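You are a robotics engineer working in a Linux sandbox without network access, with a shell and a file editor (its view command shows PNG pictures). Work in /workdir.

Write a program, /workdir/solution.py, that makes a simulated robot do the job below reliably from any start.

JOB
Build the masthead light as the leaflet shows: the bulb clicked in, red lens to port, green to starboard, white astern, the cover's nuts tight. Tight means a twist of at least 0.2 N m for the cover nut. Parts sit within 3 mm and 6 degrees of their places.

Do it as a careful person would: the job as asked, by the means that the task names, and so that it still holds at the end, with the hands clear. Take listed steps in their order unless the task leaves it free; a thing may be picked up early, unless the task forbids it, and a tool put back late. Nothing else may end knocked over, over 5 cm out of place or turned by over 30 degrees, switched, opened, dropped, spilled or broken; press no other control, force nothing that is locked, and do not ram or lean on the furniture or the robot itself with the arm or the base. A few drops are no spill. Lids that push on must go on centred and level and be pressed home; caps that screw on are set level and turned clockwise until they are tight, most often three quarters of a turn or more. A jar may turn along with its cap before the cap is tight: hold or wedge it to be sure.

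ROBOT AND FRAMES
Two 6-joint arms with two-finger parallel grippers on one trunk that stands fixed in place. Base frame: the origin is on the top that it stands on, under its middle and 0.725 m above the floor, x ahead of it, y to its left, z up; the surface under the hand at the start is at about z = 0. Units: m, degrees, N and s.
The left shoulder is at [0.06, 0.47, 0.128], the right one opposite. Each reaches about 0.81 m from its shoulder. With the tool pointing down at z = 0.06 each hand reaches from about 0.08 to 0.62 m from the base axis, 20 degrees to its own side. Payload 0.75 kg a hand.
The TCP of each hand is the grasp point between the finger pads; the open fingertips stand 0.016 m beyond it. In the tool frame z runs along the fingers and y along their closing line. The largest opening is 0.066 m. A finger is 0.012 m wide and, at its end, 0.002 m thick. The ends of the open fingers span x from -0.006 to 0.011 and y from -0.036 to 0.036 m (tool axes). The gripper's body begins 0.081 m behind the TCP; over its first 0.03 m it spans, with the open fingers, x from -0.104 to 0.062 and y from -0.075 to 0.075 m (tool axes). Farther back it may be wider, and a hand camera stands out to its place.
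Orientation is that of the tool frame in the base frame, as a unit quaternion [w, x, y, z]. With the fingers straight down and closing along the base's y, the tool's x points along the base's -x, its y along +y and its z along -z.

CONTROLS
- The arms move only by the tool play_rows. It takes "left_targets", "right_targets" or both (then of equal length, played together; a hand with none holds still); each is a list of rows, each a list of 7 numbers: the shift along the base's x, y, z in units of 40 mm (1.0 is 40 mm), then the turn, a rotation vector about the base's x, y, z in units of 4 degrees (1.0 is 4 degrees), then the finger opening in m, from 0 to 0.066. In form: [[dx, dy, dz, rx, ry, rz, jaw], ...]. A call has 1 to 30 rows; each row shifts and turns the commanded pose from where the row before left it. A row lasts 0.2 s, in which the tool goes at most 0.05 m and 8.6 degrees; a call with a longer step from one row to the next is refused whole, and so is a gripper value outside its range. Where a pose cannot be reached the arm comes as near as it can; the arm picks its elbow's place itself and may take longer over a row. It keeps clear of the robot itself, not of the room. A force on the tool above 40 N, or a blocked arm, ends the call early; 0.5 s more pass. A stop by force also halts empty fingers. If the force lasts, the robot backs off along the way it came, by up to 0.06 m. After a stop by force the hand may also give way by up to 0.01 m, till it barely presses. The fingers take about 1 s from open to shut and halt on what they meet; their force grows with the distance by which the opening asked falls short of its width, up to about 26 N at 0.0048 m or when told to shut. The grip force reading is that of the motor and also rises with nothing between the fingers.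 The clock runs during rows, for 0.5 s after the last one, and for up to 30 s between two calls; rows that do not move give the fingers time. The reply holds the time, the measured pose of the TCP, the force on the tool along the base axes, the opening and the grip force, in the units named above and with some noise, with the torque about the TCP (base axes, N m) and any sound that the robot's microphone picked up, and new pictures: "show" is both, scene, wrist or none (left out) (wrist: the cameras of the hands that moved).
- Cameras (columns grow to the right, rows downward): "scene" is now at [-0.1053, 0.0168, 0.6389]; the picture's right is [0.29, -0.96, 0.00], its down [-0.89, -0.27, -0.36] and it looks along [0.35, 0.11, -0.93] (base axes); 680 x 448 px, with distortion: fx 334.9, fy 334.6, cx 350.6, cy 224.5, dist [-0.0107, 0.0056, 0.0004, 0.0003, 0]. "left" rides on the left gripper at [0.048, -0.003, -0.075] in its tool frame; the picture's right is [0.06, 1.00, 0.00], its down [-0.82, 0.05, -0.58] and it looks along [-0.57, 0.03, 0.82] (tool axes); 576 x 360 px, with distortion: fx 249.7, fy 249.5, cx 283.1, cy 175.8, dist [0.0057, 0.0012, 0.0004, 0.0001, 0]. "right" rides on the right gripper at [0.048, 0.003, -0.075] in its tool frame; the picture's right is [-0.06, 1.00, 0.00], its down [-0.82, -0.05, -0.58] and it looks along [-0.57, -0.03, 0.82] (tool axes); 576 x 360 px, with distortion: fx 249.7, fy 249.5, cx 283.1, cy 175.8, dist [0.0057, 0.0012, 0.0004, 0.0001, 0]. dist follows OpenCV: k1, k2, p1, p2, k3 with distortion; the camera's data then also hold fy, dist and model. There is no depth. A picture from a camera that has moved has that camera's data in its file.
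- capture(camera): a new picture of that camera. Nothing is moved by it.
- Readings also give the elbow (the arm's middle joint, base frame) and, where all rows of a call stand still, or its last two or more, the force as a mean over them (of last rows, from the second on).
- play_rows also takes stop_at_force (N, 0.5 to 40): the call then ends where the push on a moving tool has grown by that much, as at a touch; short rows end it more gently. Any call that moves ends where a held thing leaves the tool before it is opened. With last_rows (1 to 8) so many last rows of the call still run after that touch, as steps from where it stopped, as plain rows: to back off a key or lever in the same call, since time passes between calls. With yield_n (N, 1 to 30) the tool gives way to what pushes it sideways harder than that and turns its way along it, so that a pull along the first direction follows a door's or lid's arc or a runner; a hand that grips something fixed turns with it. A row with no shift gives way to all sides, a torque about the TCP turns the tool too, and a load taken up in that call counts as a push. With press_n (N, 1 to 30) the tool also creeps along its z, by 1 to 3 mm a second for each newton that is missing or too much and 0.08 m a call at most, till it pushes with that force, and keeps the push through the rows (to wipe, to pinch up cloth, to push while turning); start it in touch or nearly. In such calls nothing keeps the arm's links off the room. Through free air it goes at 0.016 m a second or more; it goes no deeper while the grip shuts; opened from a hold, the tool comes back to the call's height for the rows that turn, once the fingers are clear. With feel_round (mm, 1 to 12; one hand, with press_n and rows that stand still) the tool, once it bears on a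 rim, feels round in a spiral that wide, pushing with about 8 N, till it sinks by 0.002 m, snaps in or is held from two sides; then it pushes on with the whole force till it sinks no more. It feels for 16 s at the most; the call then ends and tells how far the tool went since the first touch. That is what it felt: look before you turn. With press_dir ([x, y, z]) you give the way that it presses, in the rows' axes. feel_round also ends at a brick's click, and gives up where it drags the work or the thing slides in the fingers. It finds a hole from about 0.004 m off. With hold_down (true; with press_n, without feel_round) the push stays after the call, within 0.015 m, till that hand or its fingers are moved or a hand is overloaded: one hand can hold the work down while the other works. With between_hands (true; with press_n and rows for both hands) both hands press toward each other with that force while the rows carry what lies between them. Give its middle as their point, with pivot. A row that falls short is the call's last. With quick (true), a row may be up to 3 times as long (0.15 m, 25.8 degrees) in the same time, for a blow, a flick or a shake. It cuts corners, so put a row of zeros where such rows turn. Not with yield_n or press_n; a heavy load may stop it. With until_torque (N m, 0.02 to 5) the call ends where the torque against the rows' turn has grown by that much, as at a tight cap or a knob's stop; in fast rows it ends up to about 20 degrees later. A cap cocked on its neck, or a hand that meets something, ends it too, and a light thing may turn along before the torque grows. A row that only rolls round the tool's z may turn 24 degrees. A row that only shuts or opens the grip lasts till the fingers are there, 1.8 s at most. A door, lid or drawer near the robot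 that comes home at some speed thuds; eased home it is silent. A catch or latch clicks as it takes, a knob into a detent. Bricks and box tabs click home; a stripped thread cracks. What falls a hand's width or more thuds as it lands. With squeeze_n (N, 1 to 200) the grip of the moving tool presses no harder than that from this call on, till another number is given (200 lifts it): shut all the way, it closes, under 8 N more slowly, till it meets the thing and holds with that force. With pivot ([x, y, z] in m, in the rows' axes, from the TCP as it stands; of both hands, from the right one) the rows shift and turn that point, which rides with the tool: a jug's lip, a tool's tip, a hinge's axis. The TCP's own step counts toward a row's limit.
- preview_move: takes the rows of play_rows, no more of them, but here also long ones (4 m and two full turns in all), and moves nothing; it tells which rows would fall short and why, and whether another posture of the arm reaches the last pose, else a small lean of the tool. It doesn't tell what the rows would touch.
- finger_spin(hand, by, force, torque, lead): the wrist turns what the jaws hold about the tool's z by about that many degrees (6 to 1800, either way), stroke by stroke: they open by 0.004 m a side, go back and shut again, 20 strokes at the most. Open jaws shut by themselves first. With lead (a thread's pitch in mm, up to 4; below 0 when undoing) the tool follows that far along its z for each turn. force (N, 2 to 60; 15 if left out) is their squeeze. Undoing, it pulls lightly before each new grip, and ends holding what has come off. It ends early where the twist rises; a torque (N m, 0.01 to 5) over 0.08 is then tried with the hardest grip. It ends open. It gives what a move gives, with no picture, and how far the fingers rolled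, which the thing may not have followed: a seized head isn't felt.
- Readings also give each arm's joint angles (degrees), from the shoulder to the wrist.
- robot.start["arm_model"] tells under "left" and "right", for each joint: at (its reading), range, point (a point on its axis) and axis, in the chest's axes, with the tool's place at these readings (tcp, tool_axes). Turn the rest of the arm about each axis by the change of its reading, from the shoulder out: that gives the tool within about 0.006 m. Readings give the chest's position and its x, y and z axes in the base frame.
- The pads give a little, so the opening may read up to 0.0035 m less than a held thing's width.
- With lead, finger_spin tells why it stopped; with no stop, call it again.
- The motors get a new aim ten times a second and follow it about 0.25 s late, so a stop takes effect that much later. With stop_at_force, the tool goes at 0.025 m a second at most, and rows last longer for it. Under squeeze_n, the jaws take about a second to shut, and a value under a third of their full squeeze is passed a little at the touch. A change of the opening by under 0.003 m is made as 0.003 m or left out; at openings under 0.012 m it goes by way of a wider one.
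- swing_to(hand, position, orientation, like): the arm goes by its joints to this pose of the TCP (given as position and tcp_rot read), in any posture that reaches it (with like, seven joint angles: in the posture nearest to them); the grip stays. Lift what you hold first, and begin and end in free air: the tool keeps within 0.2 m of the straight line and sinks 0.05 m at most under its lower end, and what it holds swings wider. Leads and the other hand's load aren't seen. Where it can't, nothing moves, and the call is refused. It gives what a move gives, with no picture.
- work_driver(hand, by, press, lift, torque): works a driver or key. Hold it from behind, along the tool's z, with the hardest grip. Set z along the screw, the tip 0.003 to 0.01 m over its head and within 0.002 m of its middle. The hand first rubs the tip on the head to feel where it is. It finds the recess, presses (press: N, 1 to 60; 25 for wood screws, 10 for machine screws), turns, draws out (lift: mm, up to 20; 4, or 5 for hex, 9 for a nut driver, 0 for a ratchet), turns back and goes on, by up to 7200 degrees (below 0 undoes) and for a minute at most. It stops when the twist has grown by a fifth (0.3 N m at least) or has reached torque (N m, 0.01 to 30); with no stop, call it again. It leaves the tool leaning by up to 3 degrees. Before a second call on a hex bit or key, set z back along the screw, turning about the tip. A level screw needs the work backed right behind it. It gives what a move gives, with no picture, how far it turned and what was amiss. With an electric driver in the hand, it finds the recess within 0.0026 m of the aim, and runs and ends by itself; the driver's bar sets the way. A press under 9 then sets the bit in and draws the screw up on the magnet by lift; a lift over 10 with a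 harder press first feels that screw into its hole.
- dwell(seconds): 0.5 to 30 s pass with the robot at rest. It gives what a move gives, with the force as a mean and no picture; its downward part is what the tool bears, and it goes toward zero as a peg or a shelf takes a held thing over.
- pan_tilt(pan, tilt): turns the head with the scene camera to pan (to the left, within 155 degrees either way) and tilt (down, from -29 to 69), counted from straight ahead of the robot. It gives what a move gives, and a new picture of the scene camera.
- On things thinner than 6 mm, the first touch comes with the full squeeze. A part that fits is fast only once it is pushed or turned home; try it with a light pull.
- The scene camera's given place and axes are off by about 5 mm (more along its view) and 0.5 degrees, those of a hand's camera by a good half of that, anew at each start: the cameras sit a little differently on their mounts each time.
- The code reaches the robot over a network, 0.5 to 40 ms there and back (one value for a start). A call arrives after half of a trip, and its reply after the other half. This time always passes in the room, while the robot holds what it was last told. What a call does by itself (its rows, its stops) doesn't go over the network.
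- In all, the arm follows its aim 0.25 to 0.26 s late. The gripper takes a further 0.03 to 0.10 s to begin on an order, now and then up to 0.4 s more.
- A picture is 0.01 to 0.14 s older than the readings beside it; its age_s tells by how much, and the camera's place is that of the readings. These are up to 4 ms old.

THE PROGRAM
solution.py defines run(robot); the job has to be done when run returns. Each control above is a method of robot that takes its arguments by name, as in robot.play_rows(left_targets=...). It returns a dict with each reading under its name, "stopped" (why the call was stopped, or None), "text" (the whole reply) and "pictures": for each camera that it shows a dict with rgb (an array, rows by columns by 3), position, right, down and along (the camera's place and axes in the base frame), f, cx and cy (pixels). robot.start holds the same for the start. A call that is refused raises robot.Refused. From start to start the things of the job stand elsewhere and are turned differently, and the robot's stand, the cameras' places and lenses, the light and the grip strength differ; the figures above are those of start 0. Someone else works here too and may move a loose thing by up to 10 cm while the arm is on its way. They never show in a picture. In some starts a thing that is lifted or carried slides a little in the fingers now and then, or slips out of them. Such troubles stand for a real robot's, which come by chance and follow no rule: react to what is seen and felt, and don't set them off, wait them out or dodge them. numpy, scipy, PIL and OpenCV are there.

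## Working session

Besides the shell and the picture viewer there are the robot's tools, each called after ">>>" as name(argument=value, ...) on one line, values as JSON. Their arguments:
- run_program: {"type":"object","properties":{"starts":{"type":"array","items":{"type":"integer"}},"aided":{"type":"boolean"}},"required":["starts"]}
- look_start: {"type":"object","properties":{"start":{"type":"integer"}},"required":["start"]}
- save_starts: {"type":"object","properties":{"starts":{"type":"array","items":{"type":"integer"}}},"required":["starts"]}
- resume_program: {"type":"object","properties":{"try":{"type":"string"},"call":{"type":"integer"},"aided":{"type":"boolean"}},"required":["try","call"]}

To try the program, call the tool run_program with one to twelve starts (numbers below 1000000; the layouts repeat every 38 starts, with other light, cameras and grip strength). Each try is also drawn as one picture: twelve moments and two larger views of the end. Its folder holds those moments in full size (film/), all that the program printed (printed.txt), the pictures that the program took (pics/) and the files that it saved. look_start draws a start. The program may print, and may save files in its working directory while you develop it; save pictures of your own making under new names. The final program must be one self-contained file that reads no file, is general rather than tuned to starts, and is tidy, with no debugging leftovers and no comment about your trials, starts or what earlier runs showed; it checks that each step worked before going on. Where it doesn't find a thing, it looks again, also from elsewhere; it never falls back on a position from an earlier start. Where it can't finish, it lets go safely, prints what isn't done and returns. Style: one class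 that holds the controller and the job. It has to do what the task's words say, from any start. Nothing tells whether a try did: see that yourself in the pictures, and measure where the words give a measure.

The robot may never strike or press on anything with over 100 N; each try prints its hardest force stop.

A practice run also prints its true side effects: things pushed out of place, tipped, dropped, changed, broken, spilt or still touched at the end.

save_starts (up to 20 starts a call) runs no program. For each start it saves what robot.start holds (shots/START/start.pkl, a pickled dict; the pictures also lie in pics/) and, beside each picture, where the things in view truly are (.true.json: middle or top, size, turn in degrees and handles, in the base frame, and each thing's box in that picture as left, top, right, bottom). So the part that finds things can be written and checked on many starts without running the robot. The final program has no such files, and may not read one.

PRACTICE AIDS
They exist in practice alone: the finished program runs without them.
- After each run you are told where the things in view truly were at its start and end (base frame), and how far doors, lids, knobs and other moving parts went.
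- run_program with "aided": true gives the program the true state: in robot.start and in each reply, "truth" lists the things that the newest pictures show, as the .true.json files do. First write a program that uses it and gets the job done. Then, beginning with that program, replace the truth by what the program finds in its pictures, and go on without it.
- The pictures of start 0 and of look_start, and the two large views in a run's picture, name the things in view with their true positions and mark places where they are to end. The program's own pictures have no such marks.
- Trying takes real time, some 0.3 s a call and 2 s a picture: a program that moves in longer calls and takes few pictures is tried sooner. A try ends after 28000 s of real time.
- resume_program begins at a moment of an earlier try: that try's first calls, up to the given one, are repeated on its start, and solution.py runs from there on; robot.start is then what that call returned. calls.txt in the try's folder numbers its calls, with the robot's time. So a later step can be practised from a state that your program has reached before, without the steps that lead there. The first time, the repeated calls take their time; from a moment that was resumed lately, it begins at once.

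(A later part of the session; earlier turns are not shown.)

```bash
cd /workdir && sed -n 420,800p solution.py
```

```text
    steps = np.arange(-round(4 * span) - 4, round(4 * span) + 5) / 2
    across = pixels[:, None] + steps[:, None] * normals[:, None]
    profile = sum(sample(picture.image, across + side * tangents[:, None]) for side in (-1, 0, 1)) / 3
    steepness = 2 * norm(ndimage.gaussian_filter1d(profile @ np.transpose(tint), 1.2, axis=1, order=1), axis=2)
    before, middle, after = steepness[:, :-2], steepness[:, 1:-1], steepness[:, 2:]
    contrast = middle / profile[:, 1:-1].mean(2)
    merit = (middle >= np.maximum(before, after)) * np.tanh(contrast / 0.3) * np.exp(-0.5 * (steps[1:-1] / span) ** 2)
    best = np.arange(len(points)), merit.argmax(1)
    fraction = (before - after)[best] / np.minimum((before - 2 * middle + after)[best], -1e-6) / 4
    return steps[1:-1][best[1]] + fraction, ramp(contrast[best], 0.02, 0.08), np.minimum(lengths, 1), slopes


def fit(pictures, edges_from, tint, where, pivot, motions, span, start=None):
    """Nudges a pose about a pivot till its edges lie on those in the pictures.

    edges_from gives the edge points that an eye sees, motions the likely nudges, span
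    the likely gaps in pixels, start how much of each motion to begin with. Returns the
    pose, the share of the edges that were found, and how much of each motion it took.
    """
    amounts = np.zeros(len(motions)) if start is None else start
    for reach in np.r_[np.geomspace(span, 1.2, 6), 1.2]:
        now = pivot @ nudge(amounts @ motions) @ inv(pivot) @ where
        found = [edge_gaps(picture, edges_from(apply(inv(now), picture.pose[:3, 3])), tint, now, pivot, reach)
                 for picture in pictures]
        gaps, strength, lengths, slopes = (np.concatenate(column) for column in zip(*found))
        slopes = slopes @ motions.T
        for _ in range(4):
            weighted = slopes.T * lengths * strength / (1 + (gaps / (0.6 * reach)) ** 2) ** 2 / (0.6 * reach) ** 2
            step = np.linalg.solve(weighted @ slopes + np.eye(len(motions)), weighted @ gaps - amounts)
            amounts, gaps = amounts + step, gaps - slopes @ step
    support = np.sum(lengths * strength * ramp(abs(gaps), 1.4, 0.6)) / max(lengths.sum(), 20)
    return pivot @ nudge(amounts @ motions) @ inv(pivot) @ where, support, amounts


def measure(pictures, kind, where, pivot, doubt, span=4):
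    """Fits a part from several first guesses; returns the best pose and its support.

    doubt is the likely error in the pivot's axes; the part may also have turned about its axis.
    """
    axis = inv(pivot) @ where @ shift(kind.axis)
    spin = np.r_[np.cross(axis[:3, 3], axis[:3, 2]), axis[:3, 2]] * 4 * DEG * (doubt[0] > 0 and not kind.round)
    motions = np.array([motion for motion in (*np.diag(doubt), spin) if motion.any()])
    large = np.any(abs(motions) > doubts(1, 1.5), 1)
    starts = [None] + [size * step for step in np.eye(len(motions))[large] for size in (-2.6, -1.3, 1.3, 2.6)]
    if kind.axis:
        starts += [side * size * np.eye(len(motions))[-1] for size in (3.7, 4.8, 5.9, 7) for side in (-1, 1)]
    fits = [fit(pictures, lambda eye: outline(kind, eye), kind.tint, where, pivot, motions, span, start)
            for start in starts]
    best = max(fits, key=lambda result: result[1] - 0.012 * norm(result[2]))[:2]
    return best


def recognise(picture, part):
    """Measures a part in a close picture, however it rests on the table; returns it and its support."""
    kind, fits = part.kind, []
    guesses = [guess for guess in sightings(make_plan(picture), kind, part.spot, 0.025) if guess.score > 0.25]
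    for guess in sorted(guesses + [resting(kind, part.pose, 0.3)], key=lambda guess: on_its_side(guess.pose)):
        lying, pivot = on_its_side(guess.pose), shift(*guess.spot)
        for yaw in around(10 if lying else 1):
            if not (lying and any(support > 0.7 and not on_its_side(where) for where, support, _ in fits)):
                where = pivot @ about_z(yaw) @ inv(pivot) @ guess.pose
                fits.append((*measure([picture], kind.fallen if lying else kind, where, pivot,
                                      doubts((3, 3, 0), (0, 0, 7 * lying))), guess.score))
    where, support, score = max(fits, key=lambda entry: entry[1] + 0.2 * entry[2])
    return resting(kind, where, score), support

# ----------------------------------------------------------------------- arm

UPPER_ARM = np.array([0.0595, 0.0, 0.3])
FOREARM = 0.3
HAND = 0.1997
REACH = 0.598  # of the wrist from the shoulder, the elbow still a little bent
FULL_REACH = 0.604
JOINT_LOW = np.array([-170, -100, 5, -80, 12, -165]) * DEG
JOINT_HIGH = np.array([170, 67, 170, 80, 120, 165]) * DEG
SAG = np.array([0, 0, 0.4, 0, 0.1, 0]) * DEG
SAG_RANGE = np.array([0.35, 0.9, 0.9, 0.35, 0.6, 0.4]) * DEG
PLAY = np.array([0.12, 0.1, 0.25, 0.12, 0.2, 0.15]) * DEG
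ROW_UNITS = doubts(40, 4)
TOLERANCE = doubts((0.3, 0.3, 1.2), (0.5, 0.5, 0.4))


def make_arm(side):
    sign = -1 if side == "left" else 1
    return Record(side=side, signs=np.array([sign, 1, 1, sign, 1, sign]),
                  shoulder=shift(0.06, -sign * 0.47, 0.128), offsets=np.zeros(6), foot=np.eye(4),
                  sag=SAG, calibrated=False, jaw=0.066, load=None, barred=[])


def forward(arm, joints):
    """Tool pose as the robot reckons it from its joint angles."""
    q = joints * arm.signs
    return (arm.shoulder @ about_z(q[0]) @ about_y(q[1]) @ pose((0, q[2], 0), UPPER_ARM)
            @ pose(q[3] * UP, FOREARM * UP) @ about_y(q[4]) @ pose(q[5] * UP, HAND * UP))


def backward(arm, tools):
    """Inverse of forward for one or many poses; out of reach, the arm is stretched."""
    x, y, z = (tools[..., :3, 3] - HAND * tools[..., :3, 2] - arm.shoulder[:3, 3]).T
    upper, crank = norm(UPPER_ARM), np.arctan2(UPPER_ARM[0], UPPER_ARM[2])
    bend = np.arccos(np.clip((x * x + y * y + z * z - upper ** 2 - FOREARM ** 2) / (2 * upper * FOREARM), -1, 1))
    waist = np.arctan2(y, x)
    lift = np.arctan2(np.hypot(x, y), z) - np.arctan2(FOREARM * np.sin(bend), upper + FOREARM * np.cos(bend))
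    rest = Rotation.from_euler("ZY", np.stack([waist, lift + bend], -1)).inv().as_matrix() @ tools[..., :3, :3]
    return arm.signs * np.stack([waist, lift - crank, bend + crank, np.arctan2(rest[..., 1, 2], rest[..., 0, 2]),
                                 tilt(rest), np.arctan2(rest[..., 2, 1], -rest[..., 2, 0])], -1)


def true_pose(arm, joints):
    return arm.foot @ forward(arm, joints + arm.offsets)


def joints_for(arm, tool):
    return backward(arm, inv(arm.foot) @ tool) - arm.offsets


def stretch(arm, tools):
    """Distance from the shoulder to the wrist."""
    return norm(tools[..., :3, 3] - HAND * tools[..., :3, 2] - (arm.foot @ arm.shoulder)[:3, 3], axis=-1)


def bearing_of(arm, place):
    return np.arctan2(place[1] - arm.shoulder[1, 3], place[0] - arm.shoulder[0, 3])


def pointing_down(arm, place, roll=0.0, lean=0.0):
    """Tool pose at a place, pointing outward by lean and rolled about its own axis."""
    return shift(*place) @ about_z(bearing_of(arm, place)) @ about_y(np.pi - lean) @ about_z(roll)


def within_reach(arm, tool, reach=REACH):
    """The tool's pose, pointed outward as far as it takes to get there."""
    lean = Rotation.from_rotvec(0.5 * DEG * -about_z(bearing_of(arm, tool[:3, 3]))[:3, 1]).as_matrix()
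    tool = tool.copy()
    for _ in range(140):
        if stretch(arm, tool) < reach and joints_for(arm, tool)[4] < JOINT_HIGH[4]:
            break
        tool[:3, :3] = lean @ tool[:3, :3]
    return tool


def aim(arm, joints, way=np.zeros(6), push=0.0):
    """The pose to command so that joints moving a given way come to rest at these angles.

    push is a downward force in N.
    """
    lever = norm(forward(arm, joints)[:2, 3] - arm.shoulder[:2, 3])
    aimed = joints - arm.sag + way * PLAY
    aimed[1] += lever * ((1.2 * way[1] - 2.0) * DEG + push / 265)
    aimed[2] += (lever - apply(about_y(joints[1]), UPPER_ARM)[0]) * push / 227
    return forward(arm, aimed)


def correction(arm, goal):
    """A step toward a goal close by. Joints move in jerks, so it uses as few as will do."""
    tip = arm.load.held if arm.load else shift(z=0.01)
    now = true_pose(arm, arm.joints) @ tip
    miss = difference(goal @ tip, now) / TOLERANCE
    slopes = np.array([difference(true_pose(arm, arm.joints + step) @ tip, now) / TOLERANCE
                       for step in 1e-4 * np.eye(6)]).T / 1e-4
    jerk = np.sum(slopes ** 2, 0)
    options = []
    for used in np.array(list(product((0, 1), repeat=6))):
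        active = slopes * used
        step = np.linalg.solve(active.T @ active + np.diag(0.003 * jerk), active.T @ miss)
        options.append((np.sum((miss - slopes @ step) ** 2) + jerk @ (used * (0.07 * DEG) ** 2 + 0.003 * step ** 2), step))
    return min(options, key=lambda option: option[0])[1], abs(miss).max()


# --------------------------------------------------------------- calibration

# Errors of the joints, of the camera's mount and of the arm's foot.
ARM_DOUBT = np.r_[np.array([1, 1, 1, 2, 4, 4]) * DEG, doubts(0.3, 0.3), doubts((15, 15, 4), (0.4, 0.4, 0))]
FINGER_EDGES = np.array([[(8.8, 3.4, 14), (15.8, 17.55, -20)], [(-1.87, 0.2, 14), (-19.5, 5.1, -35)],
                         [(7, 0.05, 15.95), (-2, 0.05, 15.95)]]) * MM


def camera_on_hand(arm, pictures):
    """The camera's pose on the tool, from the fingers' outline in its pictures."""
    average = Record(**vars(pictures[0]))
    average.image = np.mean([picture.image for picture in pictures], 0)
    average.pose, average.arm = np.eye(4), None
    finger = FINGER_EDGES + (0, average.width / 2, 0)
    return inv(fit([average], lambda eye: edge_points(np.r_[finger, finger * (1, -1, 1)]), np.eye(3),
                   inv(arm.told_camera), np.eye(4), np.diag(doubts(3, 0.3)), 16)[0])


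def table_texture(picture, light):
    """The mottling of the bare table in a picture's plan; zero elsewhere."""
    plan = make_plan(picture)
    bare = distance_to(~plan.seen | plan.covered | silhouette(picture, light)) > 0.006
    near, wide = (blur(plan.maps["warm"] * bare, sigma) / (blur(bare, sigma) + 1e-6) for sigma in (0.8, 4))
    return np.clip(near - wide, -0.04, 0.04) * bare


def pair_up(first, second, half, reach):
    """Places of the same patches of table in two textures; sizes in cells."""
    size = 2 * half + 1
    shared = cv2.blur(((first != 0) & (second != 0)).astype(np.float32), (size, size)) > 0.75
    pairs = []
    for y, x in (np.argwhere(shared[::half, ::half]) * half).tolist():
        score = cv2.matchTemplate(cv2.getRectSubPix(second, (size + 2 * reach,) * 2, (x, y)),
                                  cv2.getRectSubPix(first, (size, size), (x, y)), cv2.TM_CCORR_NORMED)
        _, best, _, (i, j) = cv2.minMaxLoc(score)
        if best > 0.6 and 0 < min(i, j) and max(i, j) < 2 * reach:
            before, after = np.array([[score[j, i + side], score[j + side, i]] for side in (-1, 1)])
            peak = (i, j) + 0.5 * (before - after) / (before + after - 2 * best - 1e-9)
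            pairs.append([GRID[y, x], GRID[y, x] + np.r_[peak - reach, 0] * CELL])
    return np.reshape(pairs, (-1, 2, 3))


def adjust(arm, views, pairs, scene_pose, scene_doubt):
    """Fits an arm's errors and the views' poses so that paired places coincide.

    The last view is the scene's. Returns how many pairs agree in each view.
    """
    index = np.repeat(list(pairs), [len(places) for places in pairs.values()], axis=0)
    start = np.array([view.pose for view in views])[index]
    rays = np.einsum("npji,npj->npi", start[..., :3, :3], np.vstack(list(pairs.values())) - start[..., :3, 3])

    def poses(errors):
        arm.offsets = errors[:6]
        arm.foot = arm.shoulder @ nudge(errors[12:18]) @ inv(arm.shoulder)
        camera = nudge(errors[6:12]) @ arm.camera
        cameras = [true_pose(arm, view.joints) @ camera for view in views[:-1]] + [scene_pose]
        return np.array([view @ nudge(own) for view, own in zip(cameras, errors[18:].reshape(-1, 6))])

    def gaps(errors):
        cameras = poses(errors)[index]
        sight = np.einsum("npij,npj->npi", cameras[..., :3, :3], rays)
        places = cameras[..., :2, 3] - sight[..., :2] * cameras[..., 2:3, 3] / sight[..., 2:]
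        return (places[:, 0] - places[:, 1]) / (0.002 * norm(cameras[..., 2:3, 3], axis=1))

    doubt = np.r_[ARM_DOUBT, np.tile(doubts(0.15, 0.03), len(views) - 1), scene_doubt]
    scaled, unit = np.zeros(len(doubt)), np.eye(len(doubt))
    for tolerance in (30, 10, 3, 1.5, 1.5):
        gap = gaps(scaled * doubt)
        weight = 1 / np.sqrt(1 + (norm(gap, axis=1, keepdims=True) / tolerance) ** 2)
        slopes = np.array([((gaps((scaled + 1e-3 * step) * doubt) - gap) * weight).ravel() / 1e-3 for step in unit])
        scaled -= np.linalg.solve(slopes @ slopes.T + unit, slopes @ (gap * weight).ravel() + scaled)
    errors = scaled * doubt
    agree = norm(gaps(errors), axis=1) < 2
    for view, fitted in zip(views, poses(errors)):
        view.pose = fitted
    arm.camera = nudge(errors[6:12]) @ arm.camera
    return np.bincount(index[agree].ravel(), minlength=len(views))


def calibrate(arm, pictures, scene, scene_doubt, light):
    """Finds an arm's errors from pictures of the table; tells whether it could."""
    views, scene_pose = pictures + [scene], scene.pose
    camera = camera_on_hand(arm, pictures)
    for half, reach in ((16, 28), (10, 3)):
        arm.camera = camera
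        textures = [table_texture(view, light) for view in views]
        pairs = {(i, j): pair_up(textures[i], textures[j], half, reach)
                 for i, j in combinations(range(len(views)), 2)}
        counts = adjust(arm, views, pairs, scene_pose, scene_doubt)
    return np.median(counts) > 40 and counts[-1] > 20


# ------------------------------------------------------------------ planning

MARGINS = np.array([0.002, 0.006, 0.012, 0.022])
MARGIN_COSTS = np.array([np.inf, 3.0, 0.7, 0.2])
STEP_COST = 2.0


def from_point(x, y):
    return np.hypot(GRID[..., 0] - x, GRID[..., 1] - y)


def robot_heights(arms):
    """Height map of the camera's post and the arms' feet."""
    post = np.hypot(np.maximum(GRID[..., 0], 0), GRID[..., 1])
    heights = np.maximum(0.06 * (post < 0.056), 0.6 * (post < 0.03))
    for arm in arms:
        distance = from_point(*arm.shoulder[:2, 3])
        heights = np.maximum.reduce([heights, 0.025 * (distance < 0.115), 0.17 * (distance < 0.07)])
    return heights


def furniture_heights(plan, light):
    """Height map of the leaflet, which leans back, and of pots and cups."""
    unknown = plan.seen & plan.covered
    backdrop = thick_parts(unknown & (GRID[..., 0] > light.pose[0, 3]), 0.05)
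    backdrop = ndimage.grey_closing(backdrop, (80, 1))
    slope = np.minimum(2.0 * CELL * np.cumsum(backdrop, 1), 0.275)
    thick = thick_parts(unknown & ~backdrop & (plan.maps["warm"] < 0.7), 0.016)
    labels, count = ndimage.label(thick)
    warmth = ndimage.mean(plan.maps["warm"], labels, np.arange(count + 1))
    radius = ndimage.maximum(distance_to(~thick), labels, np.arange(count + 1))
    return np.maximum(slope, 0.085 * (thick & ((warmth > 0.3) | (radius > 0.03))[labels]))


def block_heights(plan):
    """Height map of wooden blocks."""
    return 0.015 * (distance_to(thick_parts(plan.seen & (plan.maps["warm"] > 0.65), 0.006)) < 0.003)


def with_parts(heights, parts):
    for part in parts:
        for solid in part.kind.solids:
            corners = apply(part.pose, solid)
            heights = np.maximum(heights, draw([to_cells(corners)]) * corners[..., 2].max())
    return heights


def widened(heights):
    """The height map grown by each of the margins; the table itself isn't raised."""
    grown = np.dstack([cv2.dilate(heights.astype(np.float32), disc(margin)) for margin in MARGINS])
    return np.where(grown > 0, grown + MARGINS / 2, 0.001)


def hand_points(opening):
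    """Points on the fingers, their rail, the camera, the bracket and the wrist."""
    points = []
    for z in np.linspace(0.016, -0.064, 11):
        taper = min(0.47 * (0.016 - z), 0.03)
        half, thick = 0.006 + taper, 0.003 + taper
        points += [(PAD_X + x, side * (opening / 2 + y), z)
                   for x in np.linspace(-half, half, 4) for y in (0, thick) for side in (-1, 1)]
    for x0, x1, half, z in ((-22, 22, 75, -68), (22, 62, 12, -68), (-100, -60, 25, -92),
                            (-118, -60, 25, -115), (-35, 35, 35, -150), (-35, 35, 35, -220)):
        points += [(x * MM, y * MM, z * MM) for x in np.linspace(x0, x1, 3)
                   for y in np.linspace(-half, half, 2 + half // 8)]
    return np.array(points)


def grasp_costs(arm, kind, tools, obstacles):
    """How awkward it is to grasp a part with each of some tool poses; infinite if impossible."""
    joints, length = joints_for(arm, tools), stretch(arm, tools)
    wrists = tools[:, :2, 3] - HAND * tools[:, :2, 2]
    from_post = norm(np.linspace(arm.shoulder[:2, 3], wrists, 12), axis=2).min(0)
    possible = (np.all((joints > JOINT_LOW) & (joints < JOINT_HIGH), 1) & (length < REACH) & (from_post > 0.075)
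                & (abs(tools[:, 2, 1]) < 0.1) & (tools[:, 2, 2] < -0.4))
    points = hand_points(kind.opening) @ tools[possible, :3, :3].swapaxes(1, 2) + tools[possible, None, :3, 3]
    cells = np.clip(np.round(to_cells(points)).astype(int), 0, np.array(GRID.shape[1::-1]) - 1)
    touches = np.any(obstacles[cells[..., 1], cells[..., 0]] > points[..., 2:], 1)
    costs = np.full(len(tools), np.inf)
    costs[possible] = np.where(touches, MARGIN_COSTS, 0).sum(1)
    for barred in arm.barred:
        costs += 4 * ((norm(tools[:, :2, 3] - barred[:2, 3], axis=1) < 0.01)
                      & (norm(tools[:, :3, :3] - barred[:3, :3], axis=(1, 2)) < 0.2))
    return (costs + 0.8 * (np.pi - tilt(tools)) + 0.04 * abs(joints[:, 5]) + 0.3 * abs(joints[:, 3])
            + 1.5 * ramp(length, 0.57, REACH) ** 2)


def plan_leg(arms, part, seat, direct, obstacles, spots):
    """The first leg of the cheapest way that takes a part to its seat by the first arm.

    Returns the cost, the arm, the grasp and the pose on the table that the leg
    ends in, which is None if it ends in the seat; only a direct way may do so.
    """
    kind = part.kind
    roll = abs(joints_for(arms[0], seat @ kind.grasps)[:, 5])
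    seating = np.full((len(arms), 1, len(roll)), np.inf)
    seating[0] = np.where(kind.final & (roll < JOINT_HIGH[5] - 8 * DEG), 0.04 * roll * (not kind.round), np.inf)

    def costs_at(poses):
        return (np.array([[grasp_costs(arm, kind, where @ kind.grasps, obstacles) for where in poses] for arm in arms])
                + 10 * norm(kind.grasps[:, :2, 3], axis=1))

    first = costs_at([part.pose])
    stops, onward = [], seating
    if spots and (not direct or np.min(first + seating) > STEP_COST):
        stops = [shift(*spot) @ about_z(yaw) @ rest for spot in spots for yaw in around(12)
                 for rest in kind.rests[:1 if upright(part.pose) else 2]]
        costs = costs_at(stops)
        for _ in range(3):
            remaining = np.min(costs + onward.min(1, keepdims=True), (0, 2), keepdims=True) + STEP_COST
            onward = np.hstack([seating, costs + remaining])
    total = first + onward
    total[:, 0] += 0 if direct else np.inf
    arm, stop, grasp = np.unravel_index(total.argmin(), total.shape)
    return Record(cost=total.min(), part=part, arm=arms[arm], grasp=kind.grasps[grasp], stop=([None] + stops)[stop])


# ------------------------------------------------------------------- the job

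CRUISE = 0.19  # height of the TCP at which any load passes over the light
```

```bash
cd /workdir && sed -n 800,1120p solution.py
```

```text
CRUISE = 0.19  # height of the TCP at which any load passes over the light
LOOK = 0.09    # least height of the TCP for a first look at a part
OPEN = 0.066
TIGHT = 0.2    # N m
STROKE = 150 * DEG  # the wrist turns a nut from minus this to plus this
SEARCH = np.array(list(product(range(-12, 13), repeat=2))) * 0.3 * MM  # where a seat may truly be


class MastheadLight:
    """The controller of both arms and the job. A mishap raises RuntimeError."""

    def __init__(self, robot):
        self.robot = robot
        self.arms = [make_arm("left"), make_arm("right")]
        self.reply = {}
        self.note(robot.start)
        for arm in self.arms:
            arm.told_camera = inv(forward(arm, arm.joints)) @ self.told_pose(robot.start["pictures"][arm.side])
            arm.camera, arm.command = arm.told_camera, forward(arm, arm.joints)
        self.head = np.eye(4)
        self.light = self.offered = None
        self.loose, self.fitted, self.phantoms = [], [], []
        self.fixtures = self.hidden = None

    # Readings and pictures

    def note(self, reply):
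        self.reply = reply
        for arm in self.arms:
            w, x, y, z = reply[arm.side + "_tcp_rot"]
            arm.joints = backward(arm, pose(Rotation.from_quat([x, y, z, w]).as_rotvec(),
                                            reply[arm.side + "_position"]))
            arm.width = reply[arm.side + "_grip_width"]

    @staticmethod
    def tool(arm):
        return true_pose(arm, arm.joints)

    @staticmethod
    def told_pose(shot):
        axes = np.array([shot["right"], shot["down"], shot["along"]]).T
        return pose(Rotation.from_matrix(axes).as_rotvec(), shot["position"])

    def capture(self, arm=None):
        """A picture from an arm's camera, or else from the scene camera."""
        camera = arm.side if arm else "scene"
        shot = self.robot.capture(camera=camera)["pictures"][camera]
        picture = Record(arm=arm, image=shot["rgb"].astype(np.float32) + 12, distortion=shot["dist"],
                         focal=np.array([shot["f"], shot["fy"]]), centre=np.array([shot["cx"], shot["cy"]]) - 0.5)
        if arm:
            picture.joints, picture.width = backward(arm, self.told_pose(shot) @ inv(arm.told_camera)), arm.width
            picture.pose = true_pose(arm, picture.joints) @ arm.camera
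        else:
            picture.pose = self.told_pose(shot) @ self.head
        return picture

    # Motion

    def take_command(self, arm, rise=0.0):
        """Gives the hand a known command, from which the following rows count."""
        command = aim(arm, joints_for(arm, within_reach(arm, shift(z=rise) @ self.tool(arm), FULL_REACH)))
        x, y, z, w = Rotation.from_matrix(command[:3, :3]).as_quat()
        with suppress(self.robot.Refused):
            self.note(self.robot.swing_to(hand=arm.side, position=command[:3, 3].tolist(), orientation=[w, x, y, z],
                                          like=self.reply[arm.side + "_joint angles"]))
            arm.command = command

    @staticmethod
    def rows(arm, commands):
        return {arm.side + "_targets": [[*(difference(after, before) / ROW_UNITS).tolist(), arm.jaw]
                                        for before, after in zip([arm.command] + commands, commands)]}

    def play(self, arm, commands, **options):
        """Commands poses, one a row; tells whether all of them were played."""
        for first in range(0, len(commands), 30):
            chunk = commands[first:first + 30]
            self.note(self.robot.play_rows(**self.rows(arm, chunk), **options))
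            arm.command = chunk[-1]
            if self.reply["stopped"]:
                arm.command = forward(arm, arm.joints)
                return False
        return True

    def move(self, arm, goal, step=0.035, push=0.0, **options):
        """Moves in a straight line, aiming past the joints' sag and friction.

        push is a downward force in N.
        """
        start, first = self.tool(arm), arm.joints
        last = joints_for(arm, goal)
        change = last - first
        turn = max(abs(change[5] - change[0]) + abs(change[3]), norm(difference(goal, start)[3:]))
        count = int(max(norm(goal[:3, 3] - start[:3, 3]) / step, turn / (6.5 * DEG))) + 1
        reach = max(REACH, stretch(arm, goal), stretch(arm, start)) + 1e-4
        commands, before = [arm.command], first
        for share in np.arange(1, count + 1) / count:
            tool = true_pose(arm, first + share * change)
            tool[:3, 3] = start[:3, 3] + share * (goal[:3, 3] - start[:3, 3])
            joints = joints_for(arm, within_reach(arm, tool, reach))
            way, before = np.clip((joints - before) * count / (0.08 * DEG), -1, 1), joints
            jump = difference(aim(arm, joints, way, push), commands[-1])
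            pieces = int(max(norm(jump[:3]) / 0.048, norm(jump[3:]) / (8.3 * DEG))) + 1
            for _ in range(pieces):
                place = commands[-1][:3, 3]
                commands.append(shift(*place) @ nudge(jump / pieces) @ shift(*-place) @ commands[-1])
        if not self.play(arm, commands[1:] + commands[-1:], **options):
            raise RuntimeError(self.reply["stopped"])

    def trim(self, arm, goal, push=0.0):
        """Makes one small step toward a goal; returns by how much the joints missed it."""
        joints = arm.joints + correction(arm, goal)[0]
        self.move(arm, true_pose(arm, joints), push=push)
        return arm.joints - joints

    def settle(self, arm, goal, slack=1.3, step=0.035):
        """Moves to a pose in free air, to within slack times the tolerance, learning the joints' sag."""
        goal = within_reach(arm, goal, FULL_REACH)
        self.move(arm, goal, step)
        error, sag = arm.joints - joints_for(arm, goal), arm.sag
        for attempt in range(9):
            place = self.tool(arm)[:3, 3]
            arm.sag = np.clip(arm.sag + error * max(0.7 - 0.15 * attempt, 0.25), SAG - SAG_RANGE, SAG + SAG_RANGE)
            change, miss = correction(arm, goal)
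            if miss < slack or not change.any():
                break
            error = self.trim(arm, goal)
            if norm(place - goal[:3, 3]) > (0.006 if attempt else 0.012) and norm(place - self.tool(arm)[:3, 3]) < MM:
                arm.sag = sag
                arm.barred.append(goal)
                raise RuntimeError(f"something is in the {arm.side} hand's way")
        else:
            arm.sag = sag

    def can_reach(self, arm, tool):
        """Asks the robot whether it would let the hand go to a pose."""
        self.make_room(arm)
        poses = [forward(arm, joints) for joints in np.linspace(arm.joints, joints_for(arm, tool), 10)[1:]]
        reply = self.robot.preview_move(**self.rows(arm, poses))
        return "row 9" not in reply["text"]

    def set_jaw(self, arm, jaw):
        """Takes any push off the hand, so that it stays where it is, and moves the fingers."""
        self.move(arm, self.tool(arm))
        arm.jaw = jaw
        self.play(arm, [arm.command] * 3)

    def above(self, arm, tool, height):
        return within_reach(arm, shift(z=max(height - tool[2, 3], 0)) @ tool)

    def rise(self, arm, height=CRUISE):
        tool = self.tool(arm)
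        if tool[2, 3] < height - 0.025:
            self.move(arm, within_reach(arm, shift(z=0.025) @ tool, FULL_REACH), 0.01)
            self.move(arm, self.above(arm, tool, height))

    def travel(self, arm, goal, height=CRUISE):
        """Goes up, across and down to a pose; the hand turns well clear of the post."""
        self.rise(arm, height)
        arm.sag = SAG
        over = self.above(arm, goal, height)
        for end in (self.tool(arm), over):
            if norm(end[:2, 3]) < 0.16:
                self.move(arm, within_reach(arm, shift(0.16 - end[0, 3]) @ end))
        self.move(arm, over)
        self.take_command(arm)
        if goal[2, 3] < height:
            self.move(arm, within_reach(arm, goal))

    def park(self, arm):
        home = pointing_down(arm, (0.3, arm.shoulder[1, 3], 0.28))
        if norm(difference(home, self.tool(arm))[:3]) > 0.03:
            self.travel(arm, home)

    def make_room(self, arm=None):
        """Parks the arms, except for a given one."""
        for other in self.arms:
            if other is not arm:
                self.park(other)

    # Finding things

    def find_light(self):
        for pan, head_tilt in ((5, 63), (25, 55), (-20, 55)):
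            self.note(self.robot.pan_tilt(pan=pan, tilt=head_tilt))
            found = detect(make_plan(self.capture()), LIGHT, 0.4)
            if found:
                return found[0]
        raise RuntimeError("the light's base is not in sight")

    def calibrate(self, arm, place):
        """Calibrates an arm with pictures from over a place and from nearer by."""
        scene = self.capture()
        scene_doubt = doubts(0.5, 0.05) if any(other.calibrated for other in self.arms) else doubts(7, 0.7)
        nearer = arm.shoulder[:2, 3] + arc(0.32, bearing_of(arm, place))[0]
        pictures = []
        self.set_jaw(arm, OPEN)
        for twist in (0, 12, -12):
            views = [(nearer, 0.15, roll, lean)
                     for roll, lean in ((100, -22), (100, 18), (0, 18), (0, -22), (-100, -22), (-100, 18))]
            views += [(place, 0.17, roll, 0) for roll in range(-150, 151, 60)]
            for spot, height, roll, lean in views:
                goal = pointing_down(arm, (*spot, height), (roll + twist) * DEG, lean * DEG)
                self.travel(arm, goal, height if pictures else CRUISE)
                pictures.append(self.capture(arm))
            if calibrate(arm, pictures, scene, scene_doubt, self.light):
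                arm.calibrated = True
                return pictures, scene
        raise RuntimeError(f"the {arm.side} arm could not be calibrated")

    def prepare(self):
        """Finds the light, chooses the arm that builds and measures the light with it."""
        for arm in self.arms:
            self.take_command(arm)
            self.park(arm)
        self.light = self.find_light()
        self.arms.sort(key=lambda arm: norm(self.light.spot - arm.shoulder[:2, 3]))
        told = self.told_pose(self.reply["pictures"]["scene"])
        pictures, scene = self.calibrate(self.arms[0], self.light.spot)
        self.head = inv(told) @ scene.pose
        self.light = sightings(make_plan(scene), LIGHT, self.light.spot, 0.03)[0]
        self.light.pose, support = measure(pictures[-6:], LIGHT, self.light.pose, self.light.pose, doubts(3, 0))
        if support < 0.4:
            raise RuntimeError("the light's base could not be measured")

    def take_stock(self, picture):
        """Updates the loose parts from a picture; those that it cannot show are kept."""
        plan = make_plan(picture)
        fixtures = robot_heights(self.arms)

        def hide(parts):
            for part in parts:
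                plan.seen &= distance_to(silhouette(picture, part)) > CELL

        hide([self.light] + self.fitted)
        for kind in (COVER, RED, GREEN, BULB, WHITE, NUT):
            wanted = sum(step[0] is kind for step in STEPS[len(self.fitted):])
            found = [part for part in (detect(plan, kind, 0.45) if wanted else [])
                     if part.score > 0.45 + 0.25 * ramp(norm(part.spot - self.light.spot), 0.4, 0.5)
                     and not any(other.kind is kind and norm(other.first_seen - part.spot) < 0.01 for other in self.phantoms)]
            found += [old for old in self.loose if old.kind is kind and plan.seen[silhouette(picture, old)].mean() < 0.9
                      and all(norm(old.spot - part.spot) > 0.02 for part in found)]
            found = sorted(found, key=lambda part: -part.score)
            self.loose = [part for part in self.loose if part.kind is not kind] + found[:wanted]
            hide(found[:wanted])
            if kind is GREEN or kind is WHITE:
                fixtures = np.maximum(fixtures, furniture_heights(plan, self.light) if kind is GREEN else block_heights(plan))
                plan.seen &= distance_to(fixtures > 0) > 2 * CELL
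        if not picture.arm:
            self.fixtures, self.hidden = fixtures, ~plan.seen

    def count(self, kind):
        return sum(part.kind is kind and part.score > 0.56 for part in self.loose)

    def look_for(self, kinds):
        """Looks for parts with the scene camera and, while one is missing, with the hands."""
        self.make_room()
        self.take_stock(self.capture())
        spots = [*self.light.spot + ((0.11, 0.03), (0, -0.11), (-0.11, 0), (0, 0.12)),
                 (0.24, 0.46), (0.46, 0.42), (0.12, 0.22), (0.45, -0.16), (0.28, -0.3), (0.12, -0.18)]
        for spot, roll in product(spots, (-80, 80)):
            if all(self.count(kind) >= sum(other is kind for other in kinds) for kind in kinds):
                break
            self.take_stock(self.capture(self.hover(spot, 0.23, roll * DEG)))

    def hover(self, spot, height, roll=0.0):
        """Points the nearer hand at a spot, as steeply as it can, for a look; returns its arm."""
        arm = min(self.arms, key=lambda arm: norm(spot - arm.shoulder[:2, 3]))
        self.call_up(arm)
        for lean in np.arange(0, 60, 2) * DEG:
            tool = pointing_down(arm, (*spot, 0), roll, lean) @ shift(z=-height / np.cos(lean))
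            if np.allclose(tool, within_reach(arm, tool)):
                break
        arm.jaw = OPEN
        self.travel(arm, tool)
        return arm

    def call_up(self, arm):
        """Gets the other arm out of the way and this one calibrated."""
        self.make_room(arm)
        if not arm.calibrated:
            self.calibrate(arm, (0.28, 0.15 * arm.shoulder[1, 3]))

    def inspect(self, arm, part):
        """Measures a part on the table from close by; tells whether it is as expected."""
        seen, support = recognise(self.capture(arm), part)
        if support < (0.4 if seen.score > 0.35 else 0.55):
            self.loose = [other for other in self.loose if other is not part]
            self.phantoms.append(part)
            raise RuntimeError(f"the {part.kind.name} is not where it was seen")
        moved = difference(seen.pose, part.pose)
        vars(part).update(vars(seen), first_seen=part.first_seen)
        return norm(moved[:3]) < 0.008 and norm(moved[3:]) < 15 * DEG

    # Carrying

    def surroundings(self, part):
        """The obstacles for a hand that carries a part, and free spots to set it on."""
        others = [other for other in self.loose if other is not part]
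        heights = with_parts(self.fixtures, [self.light] + self.fitted + others)
        room = distance_to((heights > 0) | (self.hidden & (from_point(*part.spot) > 2 * part.kind.radius)))
        free = (room > part.kind.radius + 0.012) & (GRID[..., 0] > 0.08)
        crowding = 3 * np.maximum(part.kind.radius + 0.035 - room, 0)
        side = np.sign(self.arms[0].shoulder[1, 3])
        return widened(heights), [GRID[free][np.argmin((from_point(x, side * y) + crowding)[free]), :2]
                                  for x, y in ((0.14, 0.02), (0.16, -0.06), (0.18, 0.2), (0.36, 0.32)) if free.any()]

    def plan(self, part, seat, direct):
        surroundings = self.surroundings(part)
        for _ in range(40):
            leg = plan_leg(self.arms, part, seat, direct, *surroundings)
            if np.isinf(leg.cost) or self.can_reach(leg.arm, part.pose @ leg.grasp):
                break
            leg.arm.barred.append(part.pose @ leg.grasp)
        return leg

    def pick(self, parts, seat, direct=True):
        """Takes up the handiest of some parts for the next leg of its way; returns that leg."""
        leg = min((self.plan(part, seat, direct) for part in parts), key=lambda leg: leg.cost - 12 * leg.part.score)
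        part = leg.part
        if leg.cost > 3 * STEP_COST:
            self.inspect(self.hover(part.spot, CRUISE), part)
```

```bash
cd /workdir && sed -n 1120,1415p solution.py; awk 'length>120{print FILENAME": "FNR": "length}' solution.py; python -m pyflakes solution.py
```

```text
            self.inspect(self.hover(part.spot, CRUISE), part)
            leg = self.plan(part, seat, direct)
        for last in (False, False, False, True):  # where looks keep disagreeing, the newest one holds
            if np.isinf(leg.cost):
                self.phantoms.append(part)
                break
            arm = leg.arm
            self.call_up(arm)
            arm.jaw = part.kind.opening
            self.travel(arm, self.above(arm, part.pose @ leg.grasp, LOOK))
            if last or self.inspect(arm, part):
                self.settle(arm, shift(z=0.027) @ part.pose @ leg.grasp, 3)
                if last or self.inspect(arm, part):
                    self.grip(arm, part, leg.grasp)
                    return leg
            leg = self.plan(part, seat, direct)
        raise RuntimeError(f"the {part.kind.name} cannot be gripped where it is")

    def grip(self, arm, part, grasp):
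        self.settle(arm, shift(z=0.012) @ part.pose @ grasp, 4, 0.005)
        self.settle(arm, part.pose @ grasp, 2, 0.004)
        self.set_jaw(arm, 0.0)
        part.held, part.grasp = inv(self.tool(arm)) @ part.pose, grasp
        arm.load = part
        self.loose = [other for other in self.loose if other is not part]
        self.check_grip(arm, part.kind)
        self.look_at_load(arm, [doubts((1.2, 0.8, 0), 0), SWING_IN_GRIP] if part.kind.round else None)

    @staticmethod
    def check_grip(arm, kind):
        if abs(arm.width - kind.width) > 0.0025:
            raise RuntimeError(f"the {kind.name} is not in the fingers")

    def look_at_load(self, arm, slides=None):
        """Measures how the part sits in the fingers, where it may have slid; tells whether it could."""
        part, picture = arm.load, self.capture(arm)
        tool = picture.pose @ inv(arm.camera)
        fits = [measure([picture], part.kind, tool @ part.held, tool @ shift(z=0.008), doubt)
                for doubt in slides or part.kind.slides]
        where, support = fits[-1] if fits[-1][1] > fits[0][1] + 0.2 else fits[0]
        if support > 0.45:
            part.held = inv(tool) @ where
        return support > 0.45

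    def check_load(self, arm):
        """Makes sure that the part still sits well enough in the fingers to be fitted."""
        part = arm.load
        self.check_grip(arm, part.kind)
        if not self.look_at_load(arm):
            raise RuntimeError(f"the {part.kind.name} cannot be made out in the fingers")
        slide = difference(part.held @ part.grasp, np.eye(4))
        if np.any(abs(slide) > doubts((3.5 if part.kind is NUT else 9, 4, 16), (7, 7, 12))):
            raise RuntimeError(f"the {part.kind.name} has slid in the fingers")

    def release(self, arm, opening):
        """Opens the hand and keeps the fingers evenly clear of the part."""
        tool = self.tool(arm)
        self.set_jaw(arm, opening)
        arm.load = None
        self.take_command(arm)
        with suppress(RuntimeError):
            self.settle(arm, tool, 4)

    def lower(self, arm, tool, height):
        """Lowers the load from a height over a pose till it bears on something; returns the height left."""
        for level in np.arange(height - 0.003, -0.009, -0.003):
            self.trim(arm, within_reach(arm, shift(z=level) @ tool, FULL_REACH))
            height = self.tool(arm)[2, 3] - tool[2, 3]
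            if height - level > (0.003 if self.reply[arm.side + "_ft_force"][2] > 8.5 else 0.007):
                break
        return height

    def put_down(self, arm, where):
        part = arm.load
        self.travel(arm, self.above(arm, where @ inv(part.held), LOOK))
        height = 0.008 if self.look_at_load(arm) else 0.03
        tool = where @ inv(part.held)
        self.settle(arm, shift(z=height) @ tool, 3, 0.015)
        self.lower(arm, tool, height)
        self.release(arm, part.kind.opening)
        self.loose.append(resting(part.kind, where, part.score))
        self.offered, self.phantoms = None, []

    def clear_hand(self, arm):
        """Lifts a hand clear and sets aside whatever it still holds."""
        part = arm.load
        if part and (arm.width < 0.0015 or norm(difference(self.tool(arm) @ part.held, part.pose)[:3]) < 0.005):
            self.release(arm, part.kind.opening)
        self.rise(arm)
        if arm.load:
            obstacles, spots = self.surroundings(part)
            stops = np.array([part.pose] + [shift(*spot) @ about_z(yaw) @ part.rest
                                            for spot in spots for yaw in around(12)])
            self.put_down(arm, stops[grasp_costs(arm, part.kind, stops @ inv(part.held), obstacles).argmin()])

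    # Fitting

    def takes_thread(self, arm):
        """Gives the held nut its first stroke; tells, by a light pull, whether it has taken hold."""
        if self.roll(arm, STROKE, until_torque=0.12):
            tool = self.tool(arm)
            for lift in np.arange(0, 0.02, 0.002):
                self.move(arm, within_reach(arm, shift(z=lift) @ tool, FULL_REACH))
                if self.reply[arm.side + "_ft_force"][2] < -12:
                    return True
                if self.tool(arm)[2, 3] > tool[2, 3] + 0.004:
                    break
        self.roll(arm, -STROKE)
        return False

    def insert(self, arm, seat):
        """Brings the load down into its seat; where it is stopped, it tries the next likeliest place."""
        part = arm.load
        over = seat @ shift(part.kind.berth, 0, 0.123 - seat[2, 3])
        self.travel(arm, self.above(arm, over @ inv(part.held), CRUISE))
        self.check_load(arm)
        self.settle(arm, over @ inv(part.held), 3, 0.015)
        chances = np.exp(-norm(SEARCH, axis=1) / (1.3 * MM))
        for _ in range(20):
            self.check_load(arm)
            tool = shift(*SEARCH[chances.argmax()]) @ seat @ inv(part.held)
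            self.settle(arm, shift(z=part.kind.entry) @ tool, step=0.006)
            if self.lower(arm, tool, part.kind.entry) < part.kind.inside and (part.kind is not NUT or self.takes_thread(arm)):
                return
            touched = difference(self.tool(arm) @ part.held, seat)[:2]
            chances *= 1 - 0.75 * np.exp(-(norm(SEARCH - touched, axis=1) / MM) ** 2)
            self.move(arm, within_reach(arm, shift(z=0.004) @ self.tool(arm), FULL_REACH))
        raise RuntimeError(f"the {part.kind.name} does not go in")

    def press_home(self, arm):
        """Presses the load down harder and harder till it clicks."""
        for force in range(8, 30, 3):
            self.move(arm, shift(z=-MM) @ self.tool(arm), push=force)
            if self.reply.get("heard"):
                return
        raise RuntimeError(f"the {arm.load.kind.name} does not click in")

    def roll(self, arm, angle, rate=23 * DEG, **options):
        """Turns the wrist to an angle, clockwise seen from above."""
        turn = angle - arm.signs[5] * arm.joints[5]
        shares = np.linspace(0, 1, int(abs(turn) / rate) + 2)[1:]
        return self.play(arm, [arm.command @ about_z(share * turn) for share in np.r_[shares, 1]], **options)

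    def regrip_nut(self, arm, place, roll):
        """Takes a fresh, centred grip on a nut on its stud, with the wrist at an angle."""
        self.set_jaw(arm, 0.034)
        arm.load = None
        self.take_command(arm)
        self.roll(arm, roll)
        self.settle(arm, pointing_down(arm, place + 0.0225 * UP, roll), 1.7)
        self.set_jaw(arm, 0.0)
        self.check_grip(arm, NUT)

    def run_down(self, arm, place):
        """Turns a started nut down its stud in long strokes till it bears on the cover."""
        for stroke in range(10):
            self.regrip_nut(arm, place + max(0.005 - stroke * STROKE / np.pi * MM, 0) * UP, -STROKE)
            if not self.roll(arm, STROKE, until_torque=0.08) and stroke > 3:
                return
        raise RuntimeError("the nut turns without taking hold")

    def tighten(self, seat):
        """Twists a nut, each time with a fresh grip, till it has twice withstood the torque."""
        arm, place, held = self.arms[0], (self.light.pose @ seat)[:3, 3], 0
        arm.jaw = NUT.opening
        self.travel(arm, pointing_down(arm, place + 0.05 * UP))
        self.settle(arm, pointing_down(arm, place + 0.045 * UP), 3)
        for margin in [0.08] * 9 + [0.04] * 6:
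            self.regrip_nut(arm, place, -15 * DEG)
            held += not self.roll(arm, 20 * DEG, 3 * DEG, until_torque=TIGHT + margin)
            if held == 2:
                break
        self.release(arm, NUT.opening)
        return held > 0

    def fit_part(self, arm, seat):
        """Fits the part that a hand holds and lets go of it."""
        part, kind = arm.load, arm.load.kind
        if kind.round:
            aligned = pointing_down(arm, seat[:3, 3], -STROKE if kind is NUT else 0) @ part.held
            seat = shift(*seat[:3, 3]) @ about_z(np.arctan2(aligned[1, 0], aligned[0, 0]))
        self.offered, part.seat, part.home = part, seat, False
        if kind is not NUT or np.any(abs(difference(part.pose, seat)) > doubts((3, 3, 8), (5, 5, 180))):
            self.insert(arm, seat)
        if kind is NUT:
            self.run_down(arm, seat[:3, 3])
        elif kind is BULB:
            self.press_home(arm)
        else:
            self.check_load(arm)
        part.home = True
        self.release(arm, kind.width + 0.018)

    def find_at_seat(self, arm, part):
        """Looks for a part that was last held on the way to its seat; returns its pose if it is there."""
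        kind, seat = part.kind, part.seat
        arm.jaw = 0.05
        self.travel(arm, self.above(arm, seat @ part.grasp, 0.16), 0.16)
        pictures = [self.capture(arm)]
        where, support = measure(pictures, kind, seat, seat, doubts((2, 2, 0), 0))
        if part.home and support > 0.5 and norm(difference(where, seat)[:3]) < 0.0035:
            return seat
        for roll in (-90, 0, 90):
            self.travel(arm, pointing_down(arm, (*seat[:2, 3], 0.17), roll * DEG), 0.17)
            pictures.append(self.capture(arm))
        seated = measure(pictures, kind, seat, seat, doubts((1, 1, 0), 0))[1]
        where, support = measure(pictures, kind, shift(z=0.006) @ seat, seat, doubts(3, 4))
        if max(seated, support) < (0.3 if part.home else 0.45):
            return None
        raised = support > seated + 0.1 and where[2, 3] > seat[2, 3] + (0.006 if part.home and kind.round else 0.003)
        return where if raised else seat

    def check_seat(self, arm, part):
        """Tells whether a part sits fast in its seat; one that is there but loose or askew is fitted anew."""
        part.pose = self.find_at_seat(arm, part)
        self.offered = None
        if part.home and part.pose is part.seat:
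            self.fitted.append(part)
            return True
        if part.pose is not None:
            arm.jaw = part.kind.width + 0.018
            self.travel(arm, shift(z=0.03) @ part.pose @ part.grasp)
            self.settle(arm, shift(z=0.027) @ part.pose @ part.grasp, 3)
            self.grip(arm, part, part.grasp)
            self.fit_part(arm, part.seat)
        return False

    def hemmed_in(self):
        """The loose parts that will be hard to grip once the light is built."""
        built = [Record(kind=kind, pose=self.light.pose @ seat) for kind, seat in STEPS]
        now, then = (widened(with_parts(self.fixtures, [self.light] + parts)) for parts in (self.fitted, built))

        def cost(part, obstacles):
            return min(grasp_costs(arm, part.kind, part.pose @ part.kind.grasps, obstacles).min() for arm in self.arms)

        return [part for part in self.loose if part.score > 0.56 and cost(part, then) > cost(part, now) + 2.5]

    def try_step(self, kind, seat):
        """Makes one trip with one part, or checks the part that was fitted; tells whether the step is done."""
        if self.offered:
            return self.check_seat(self.arms[0], self.offered)
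        seat = self.light.pose @ seat
        self.look_for([kind] if self.fitted else [kind for kind, _ in STEPS])
        for part in self.hemmed_in():
            if part.kind is not kind:
                leg = self.pick([part], next(self.light.pose @ seat for kind, seat in STEPS if kind is part.kind), False)
                break
        else:
            parts = [part for part in self.loose if part.kind is kind]
            if not parts:
                self.phantoms.clear()
                raise RuntimeError(f"no {kind.name} is in sight")
            leg = self.pick(parts, seat)
        if leg.stop is None:
            self.fit_part(leg.arm, seat)
        else:
            self.put_down(leg.arm, leg.stop)
        return False

    def persist(self, what, attempt, *arguments):
        """Repeats an attempt, with free hands each time, till it succeeds."""
        setbacks = Counter()
        for _ in range(24):
            try:
                for arm in self.arms:
                    self.clear_hand(arm)
                if attempt(*arguments):
                    return
            except RuntimeError as mishap:
                print(f"Trying to {what}: {mishap}.")
                setbacks[str(mishap)] += 1
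                if max(setbacks.values()) == 6:
                    break
        raise RuntimeError(f"could not {what}")

    def run(self):
        to_do = [(f"fit the {kind.name}", self.try_step, kind, seat) for kind, seat in STEPS]
        # Twice round the nuts, since tightening one can ease the others.
        to_do += 2 * [("tighten a nut", self.tighten, seat) for kind, seat in STEPS if kind is NUT]
        try:
            self.prepare()
            while to_do:
                self.persist(*to_do[0])
                to_do.pop(0)
            print("The masthead light is built.")
        except (RuntimeError, self.robot.Refused) as reason:
            print(f"Stopped: {reason}. Not done:", ", ".join(task[0] for task in to_do))
        for arm in self.arms:
            with suppress(RuntimeError):
                self.clear_hand(arm)
            with suppress(RuntimeError):
                self.park(arm)


def run(robot):
    MastheadLight(robot).run()
solution.py: 374: 127
solution.py: 585: 123
solution.py: 1038: 126
solution.py: 1045: 126
solution.py: 1242: 126
solution.py: 1365: 121
python3.13: No module named pyflakes
```

```bash
cd /workdir && grep -n '#DBG' src/*.py | cut -c1-220; cat tools/ed.py; cat tools/final.py; cat tools/sum.sh; ls runs/035_start76 | head -20
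```

```text
src/c_vision.py:252:    if 'D' in globals(): show(pictures, kind, where, best, pivot, doubt, span)  #DBG
src/d_arm.py:181:    arm.dbg = (errors, np.sqrt(np.diag(inv(slopes @ slopes.T + unit))) * doubt, np.median(norm(gap, axis=1)))  #DBG
src/d_arm.py:195:        say("cal", arm.side, counts, "median %.2f" % arm.dbg[2], "\n   ", arm.dbg[0][:18] / np.r_[[DEG] * 6, UNIT, UNIT], "\n   ", arm.dbg[1][:18] / np.r_[[DEG] * 6, UNIT, UNIT])  #DBG
src/f_job.py:54:        picture.call = D.calls  #DBG
src/f_job.py:60:        D.pictures[D.calls] = picture; forget()  #DBG
src/f_job.py:126:        misses = []  #DBG
src/f_job.py:129:            misses.append(round(float(norm(place - goal[:3, 3]) / MM), 1))  #DBG
src/f_job.py:136:                say('blocked', misses, difference(goal, self.tool(arm)) / UNIT)  #DBG
src/f_job.py:142:        say('settle', misses, difference(goal, self.tool(arm)) / UNIT, 'sag', arm.sag[:3] / DEG)  #DBG
src/f_job.py:149:        if reply.get(arm.side + " hand would fall short"): say(reply['text'][:300])  #DBG
src/f_job.py:233:        say('light', support, P(self.light.pose))  #DBG
src/f_job.py:255:            if wanted: say('stock', kind.name, [(round(float(f.score), 2), round(tilt(f.rest) / DEG), (f.spot / MM).round().tolist()) for f in found])  #DBG
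src/f_job.py:299:        say('inspect', part.kind.name, 'score %.2f support %.2f' % (seen.score, support), P(seen.pose), truth(seen))  #DBG
src/f_job.py:338:            say('leg', part.kind.name, leg.arm.side, 'cost %.2f' % leg.cost, 'grasp', P(part.pose @ leg.grasp), 'stop', P(leg.stop))  #DBG
src/f_job.py:359:        say('grip', arm.width, difference(part.held, inv(grasp)) / UNIT)  #DBG
src/f_job.py:377:        say('load support %.2f %.2f' % (fits[0][1], fits[-1][1]), difference(inv(tool) @ where, part.held) / UNIT, P(where), truth(Record(kind=part.kind, pose=where)))  #DBG
src/f_job.py:405:            say('  lower', difference(self.tool(arm), tool) / UNIT, 'want %.1f' % (level / MM), self.reply[arm.side + '_ft_force'], self.reply.get('heard', ''))  #DBG
src/f_job.py:409:        say('  bears', difference(self.tool(arm), tool)[:3] / MM, 'want %.1f' % (level / MM), self.reply[arm.side + '_ft_force'], truth(Record(kind=arm.load.kind, pose=tool)))  #DBG
src/f_job.py:443:                say('  pull', lift, (self.tool(arm)[2, 3] - tool[2, 3]) / MM, self.reply[arm.side + '_ft_force'])  #DBG
src/f_job.py:463:            say('  entry', SEARCH[chances.argmax()] / MM, truth(Record(kind=part.kind, pose=seat)))  #DBG
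src/f_job.py:475:            say('  press', force, P(self.tool(arm) @ arm.load.held), self.reply[arm.side + '_ft_force'], self.reply.get('heard', ''))  #DBG
src/f_job.py:501:                say('  down after', stroke, arm.joints[5] / DEG)  #DBG
src/f_job.py:514:            say('  twist', held, '%.0f' % (arm.joints[5] / DEG), (self.tool(arm)[:3, 3] - place) / MM, self.reply[arm.side + '_grip_force'], (self.reply['stopped'] or '')[28:60])  #DBG
src/f_job.py:518:        self.capture(arm); say('tight', held, truth(Record(kind=NUT, pose=shift(*place))))  #DBG
src/f_job.py:546:        say('seated support %.2f' % support, difference(where, seat) / UNIT, truth(Record(kind=kind, pose=where)))  #DBG
src/f_job.py:554:        say('second look %.2f %.2f' % (seated, support), difference(where, seat) / UNIT)  #DBG
src/f_job.py:618:                mishaps(mishap)  #DBG
def sub(f,a,b):
    f='/workdir/'+(f if '/' in f else {'a':'src/a_base.py','b':'src/b_parts.py','c':'src/c_vision.py','d':'src/d_arm.py','e':'src/e_plan.py','f':'src/f_job.py'}[f])
    s=open(f).read(); assert s.count(a)==1,(a,s.count(a)); open(f,'w').write(s.replace(a,b))
"""final.py NNN...: last true place of each part against its nominal place"""
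import sys,glob,pickle,numpy as np
nom={'led bulb':(0,0,72,None),'red lens':(19.7,29.4,75,56.25),'green lens':(19.7,-29.4,75,-56.25),'white lens':(-32,0,75,180),'light cover':(0,0,110.5,-90)}
for n in sys.argv[1:]:
  for f in sorted(glob.glob(f'/workdir/runs/{n}*/dbg.pkl')):
    d=pickle.load(open(f,'rb'));L=d['light'][:2,3]*1e3
    base=np.array([278+50*round((L[0]-278)/50),50*round(L[1]/50),0]);last={}
    for i,(a,k,r) in enumerate(d['log']):
        for t in r.get('truth',[]): last[t['name']]=(i,t)
    out=[]
    for k,v in nom.items():
        i,t=last[k];e=np.array(t['centre'])*1e3-base-v[:3]
        out.append('%s %.1f y%+.0f t%d @%d'%(k.split()[k[0]=='l'],np.linalg.norm(e),0 if v[3] is None else (t['yaw']-v[3]+180)%360-180,t['tilt'],i))
    print(f.split('/')[3],len(d['log']),' | '.join(out))
#!/bin/bash
for d in /workdir/runs/$1*; do echo "== $(basename $d)"; t=$d/trace.txt; grep -E "MISHAP|second look|blocked|Error|fall short" $t | cut -c1-170; echo -n "seated: "; grep -E "seated support" $t | awk '{printf "%s ", $5}'; echo -n " tight: "; grep -E " tight " $t | awk '{printf "%s ", $4}'; echo -n " entries: "; grep -c " entry " $t | tr '\n' ' '; echo -n " legs: "; grep -c " grip " $t | tr '\n' ' '; echo -n " min inspect: "; grep " inspect " $t | sed -E 's/.*inspect (.*) score (\S+) support (\S+).*/\3 \1/' | sort | head -2 | tr '\n' ' '; echo; done
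calls.txt
dbg.pkl
film
film.png
pics
printed.txt
solution.py
trace.txt
```

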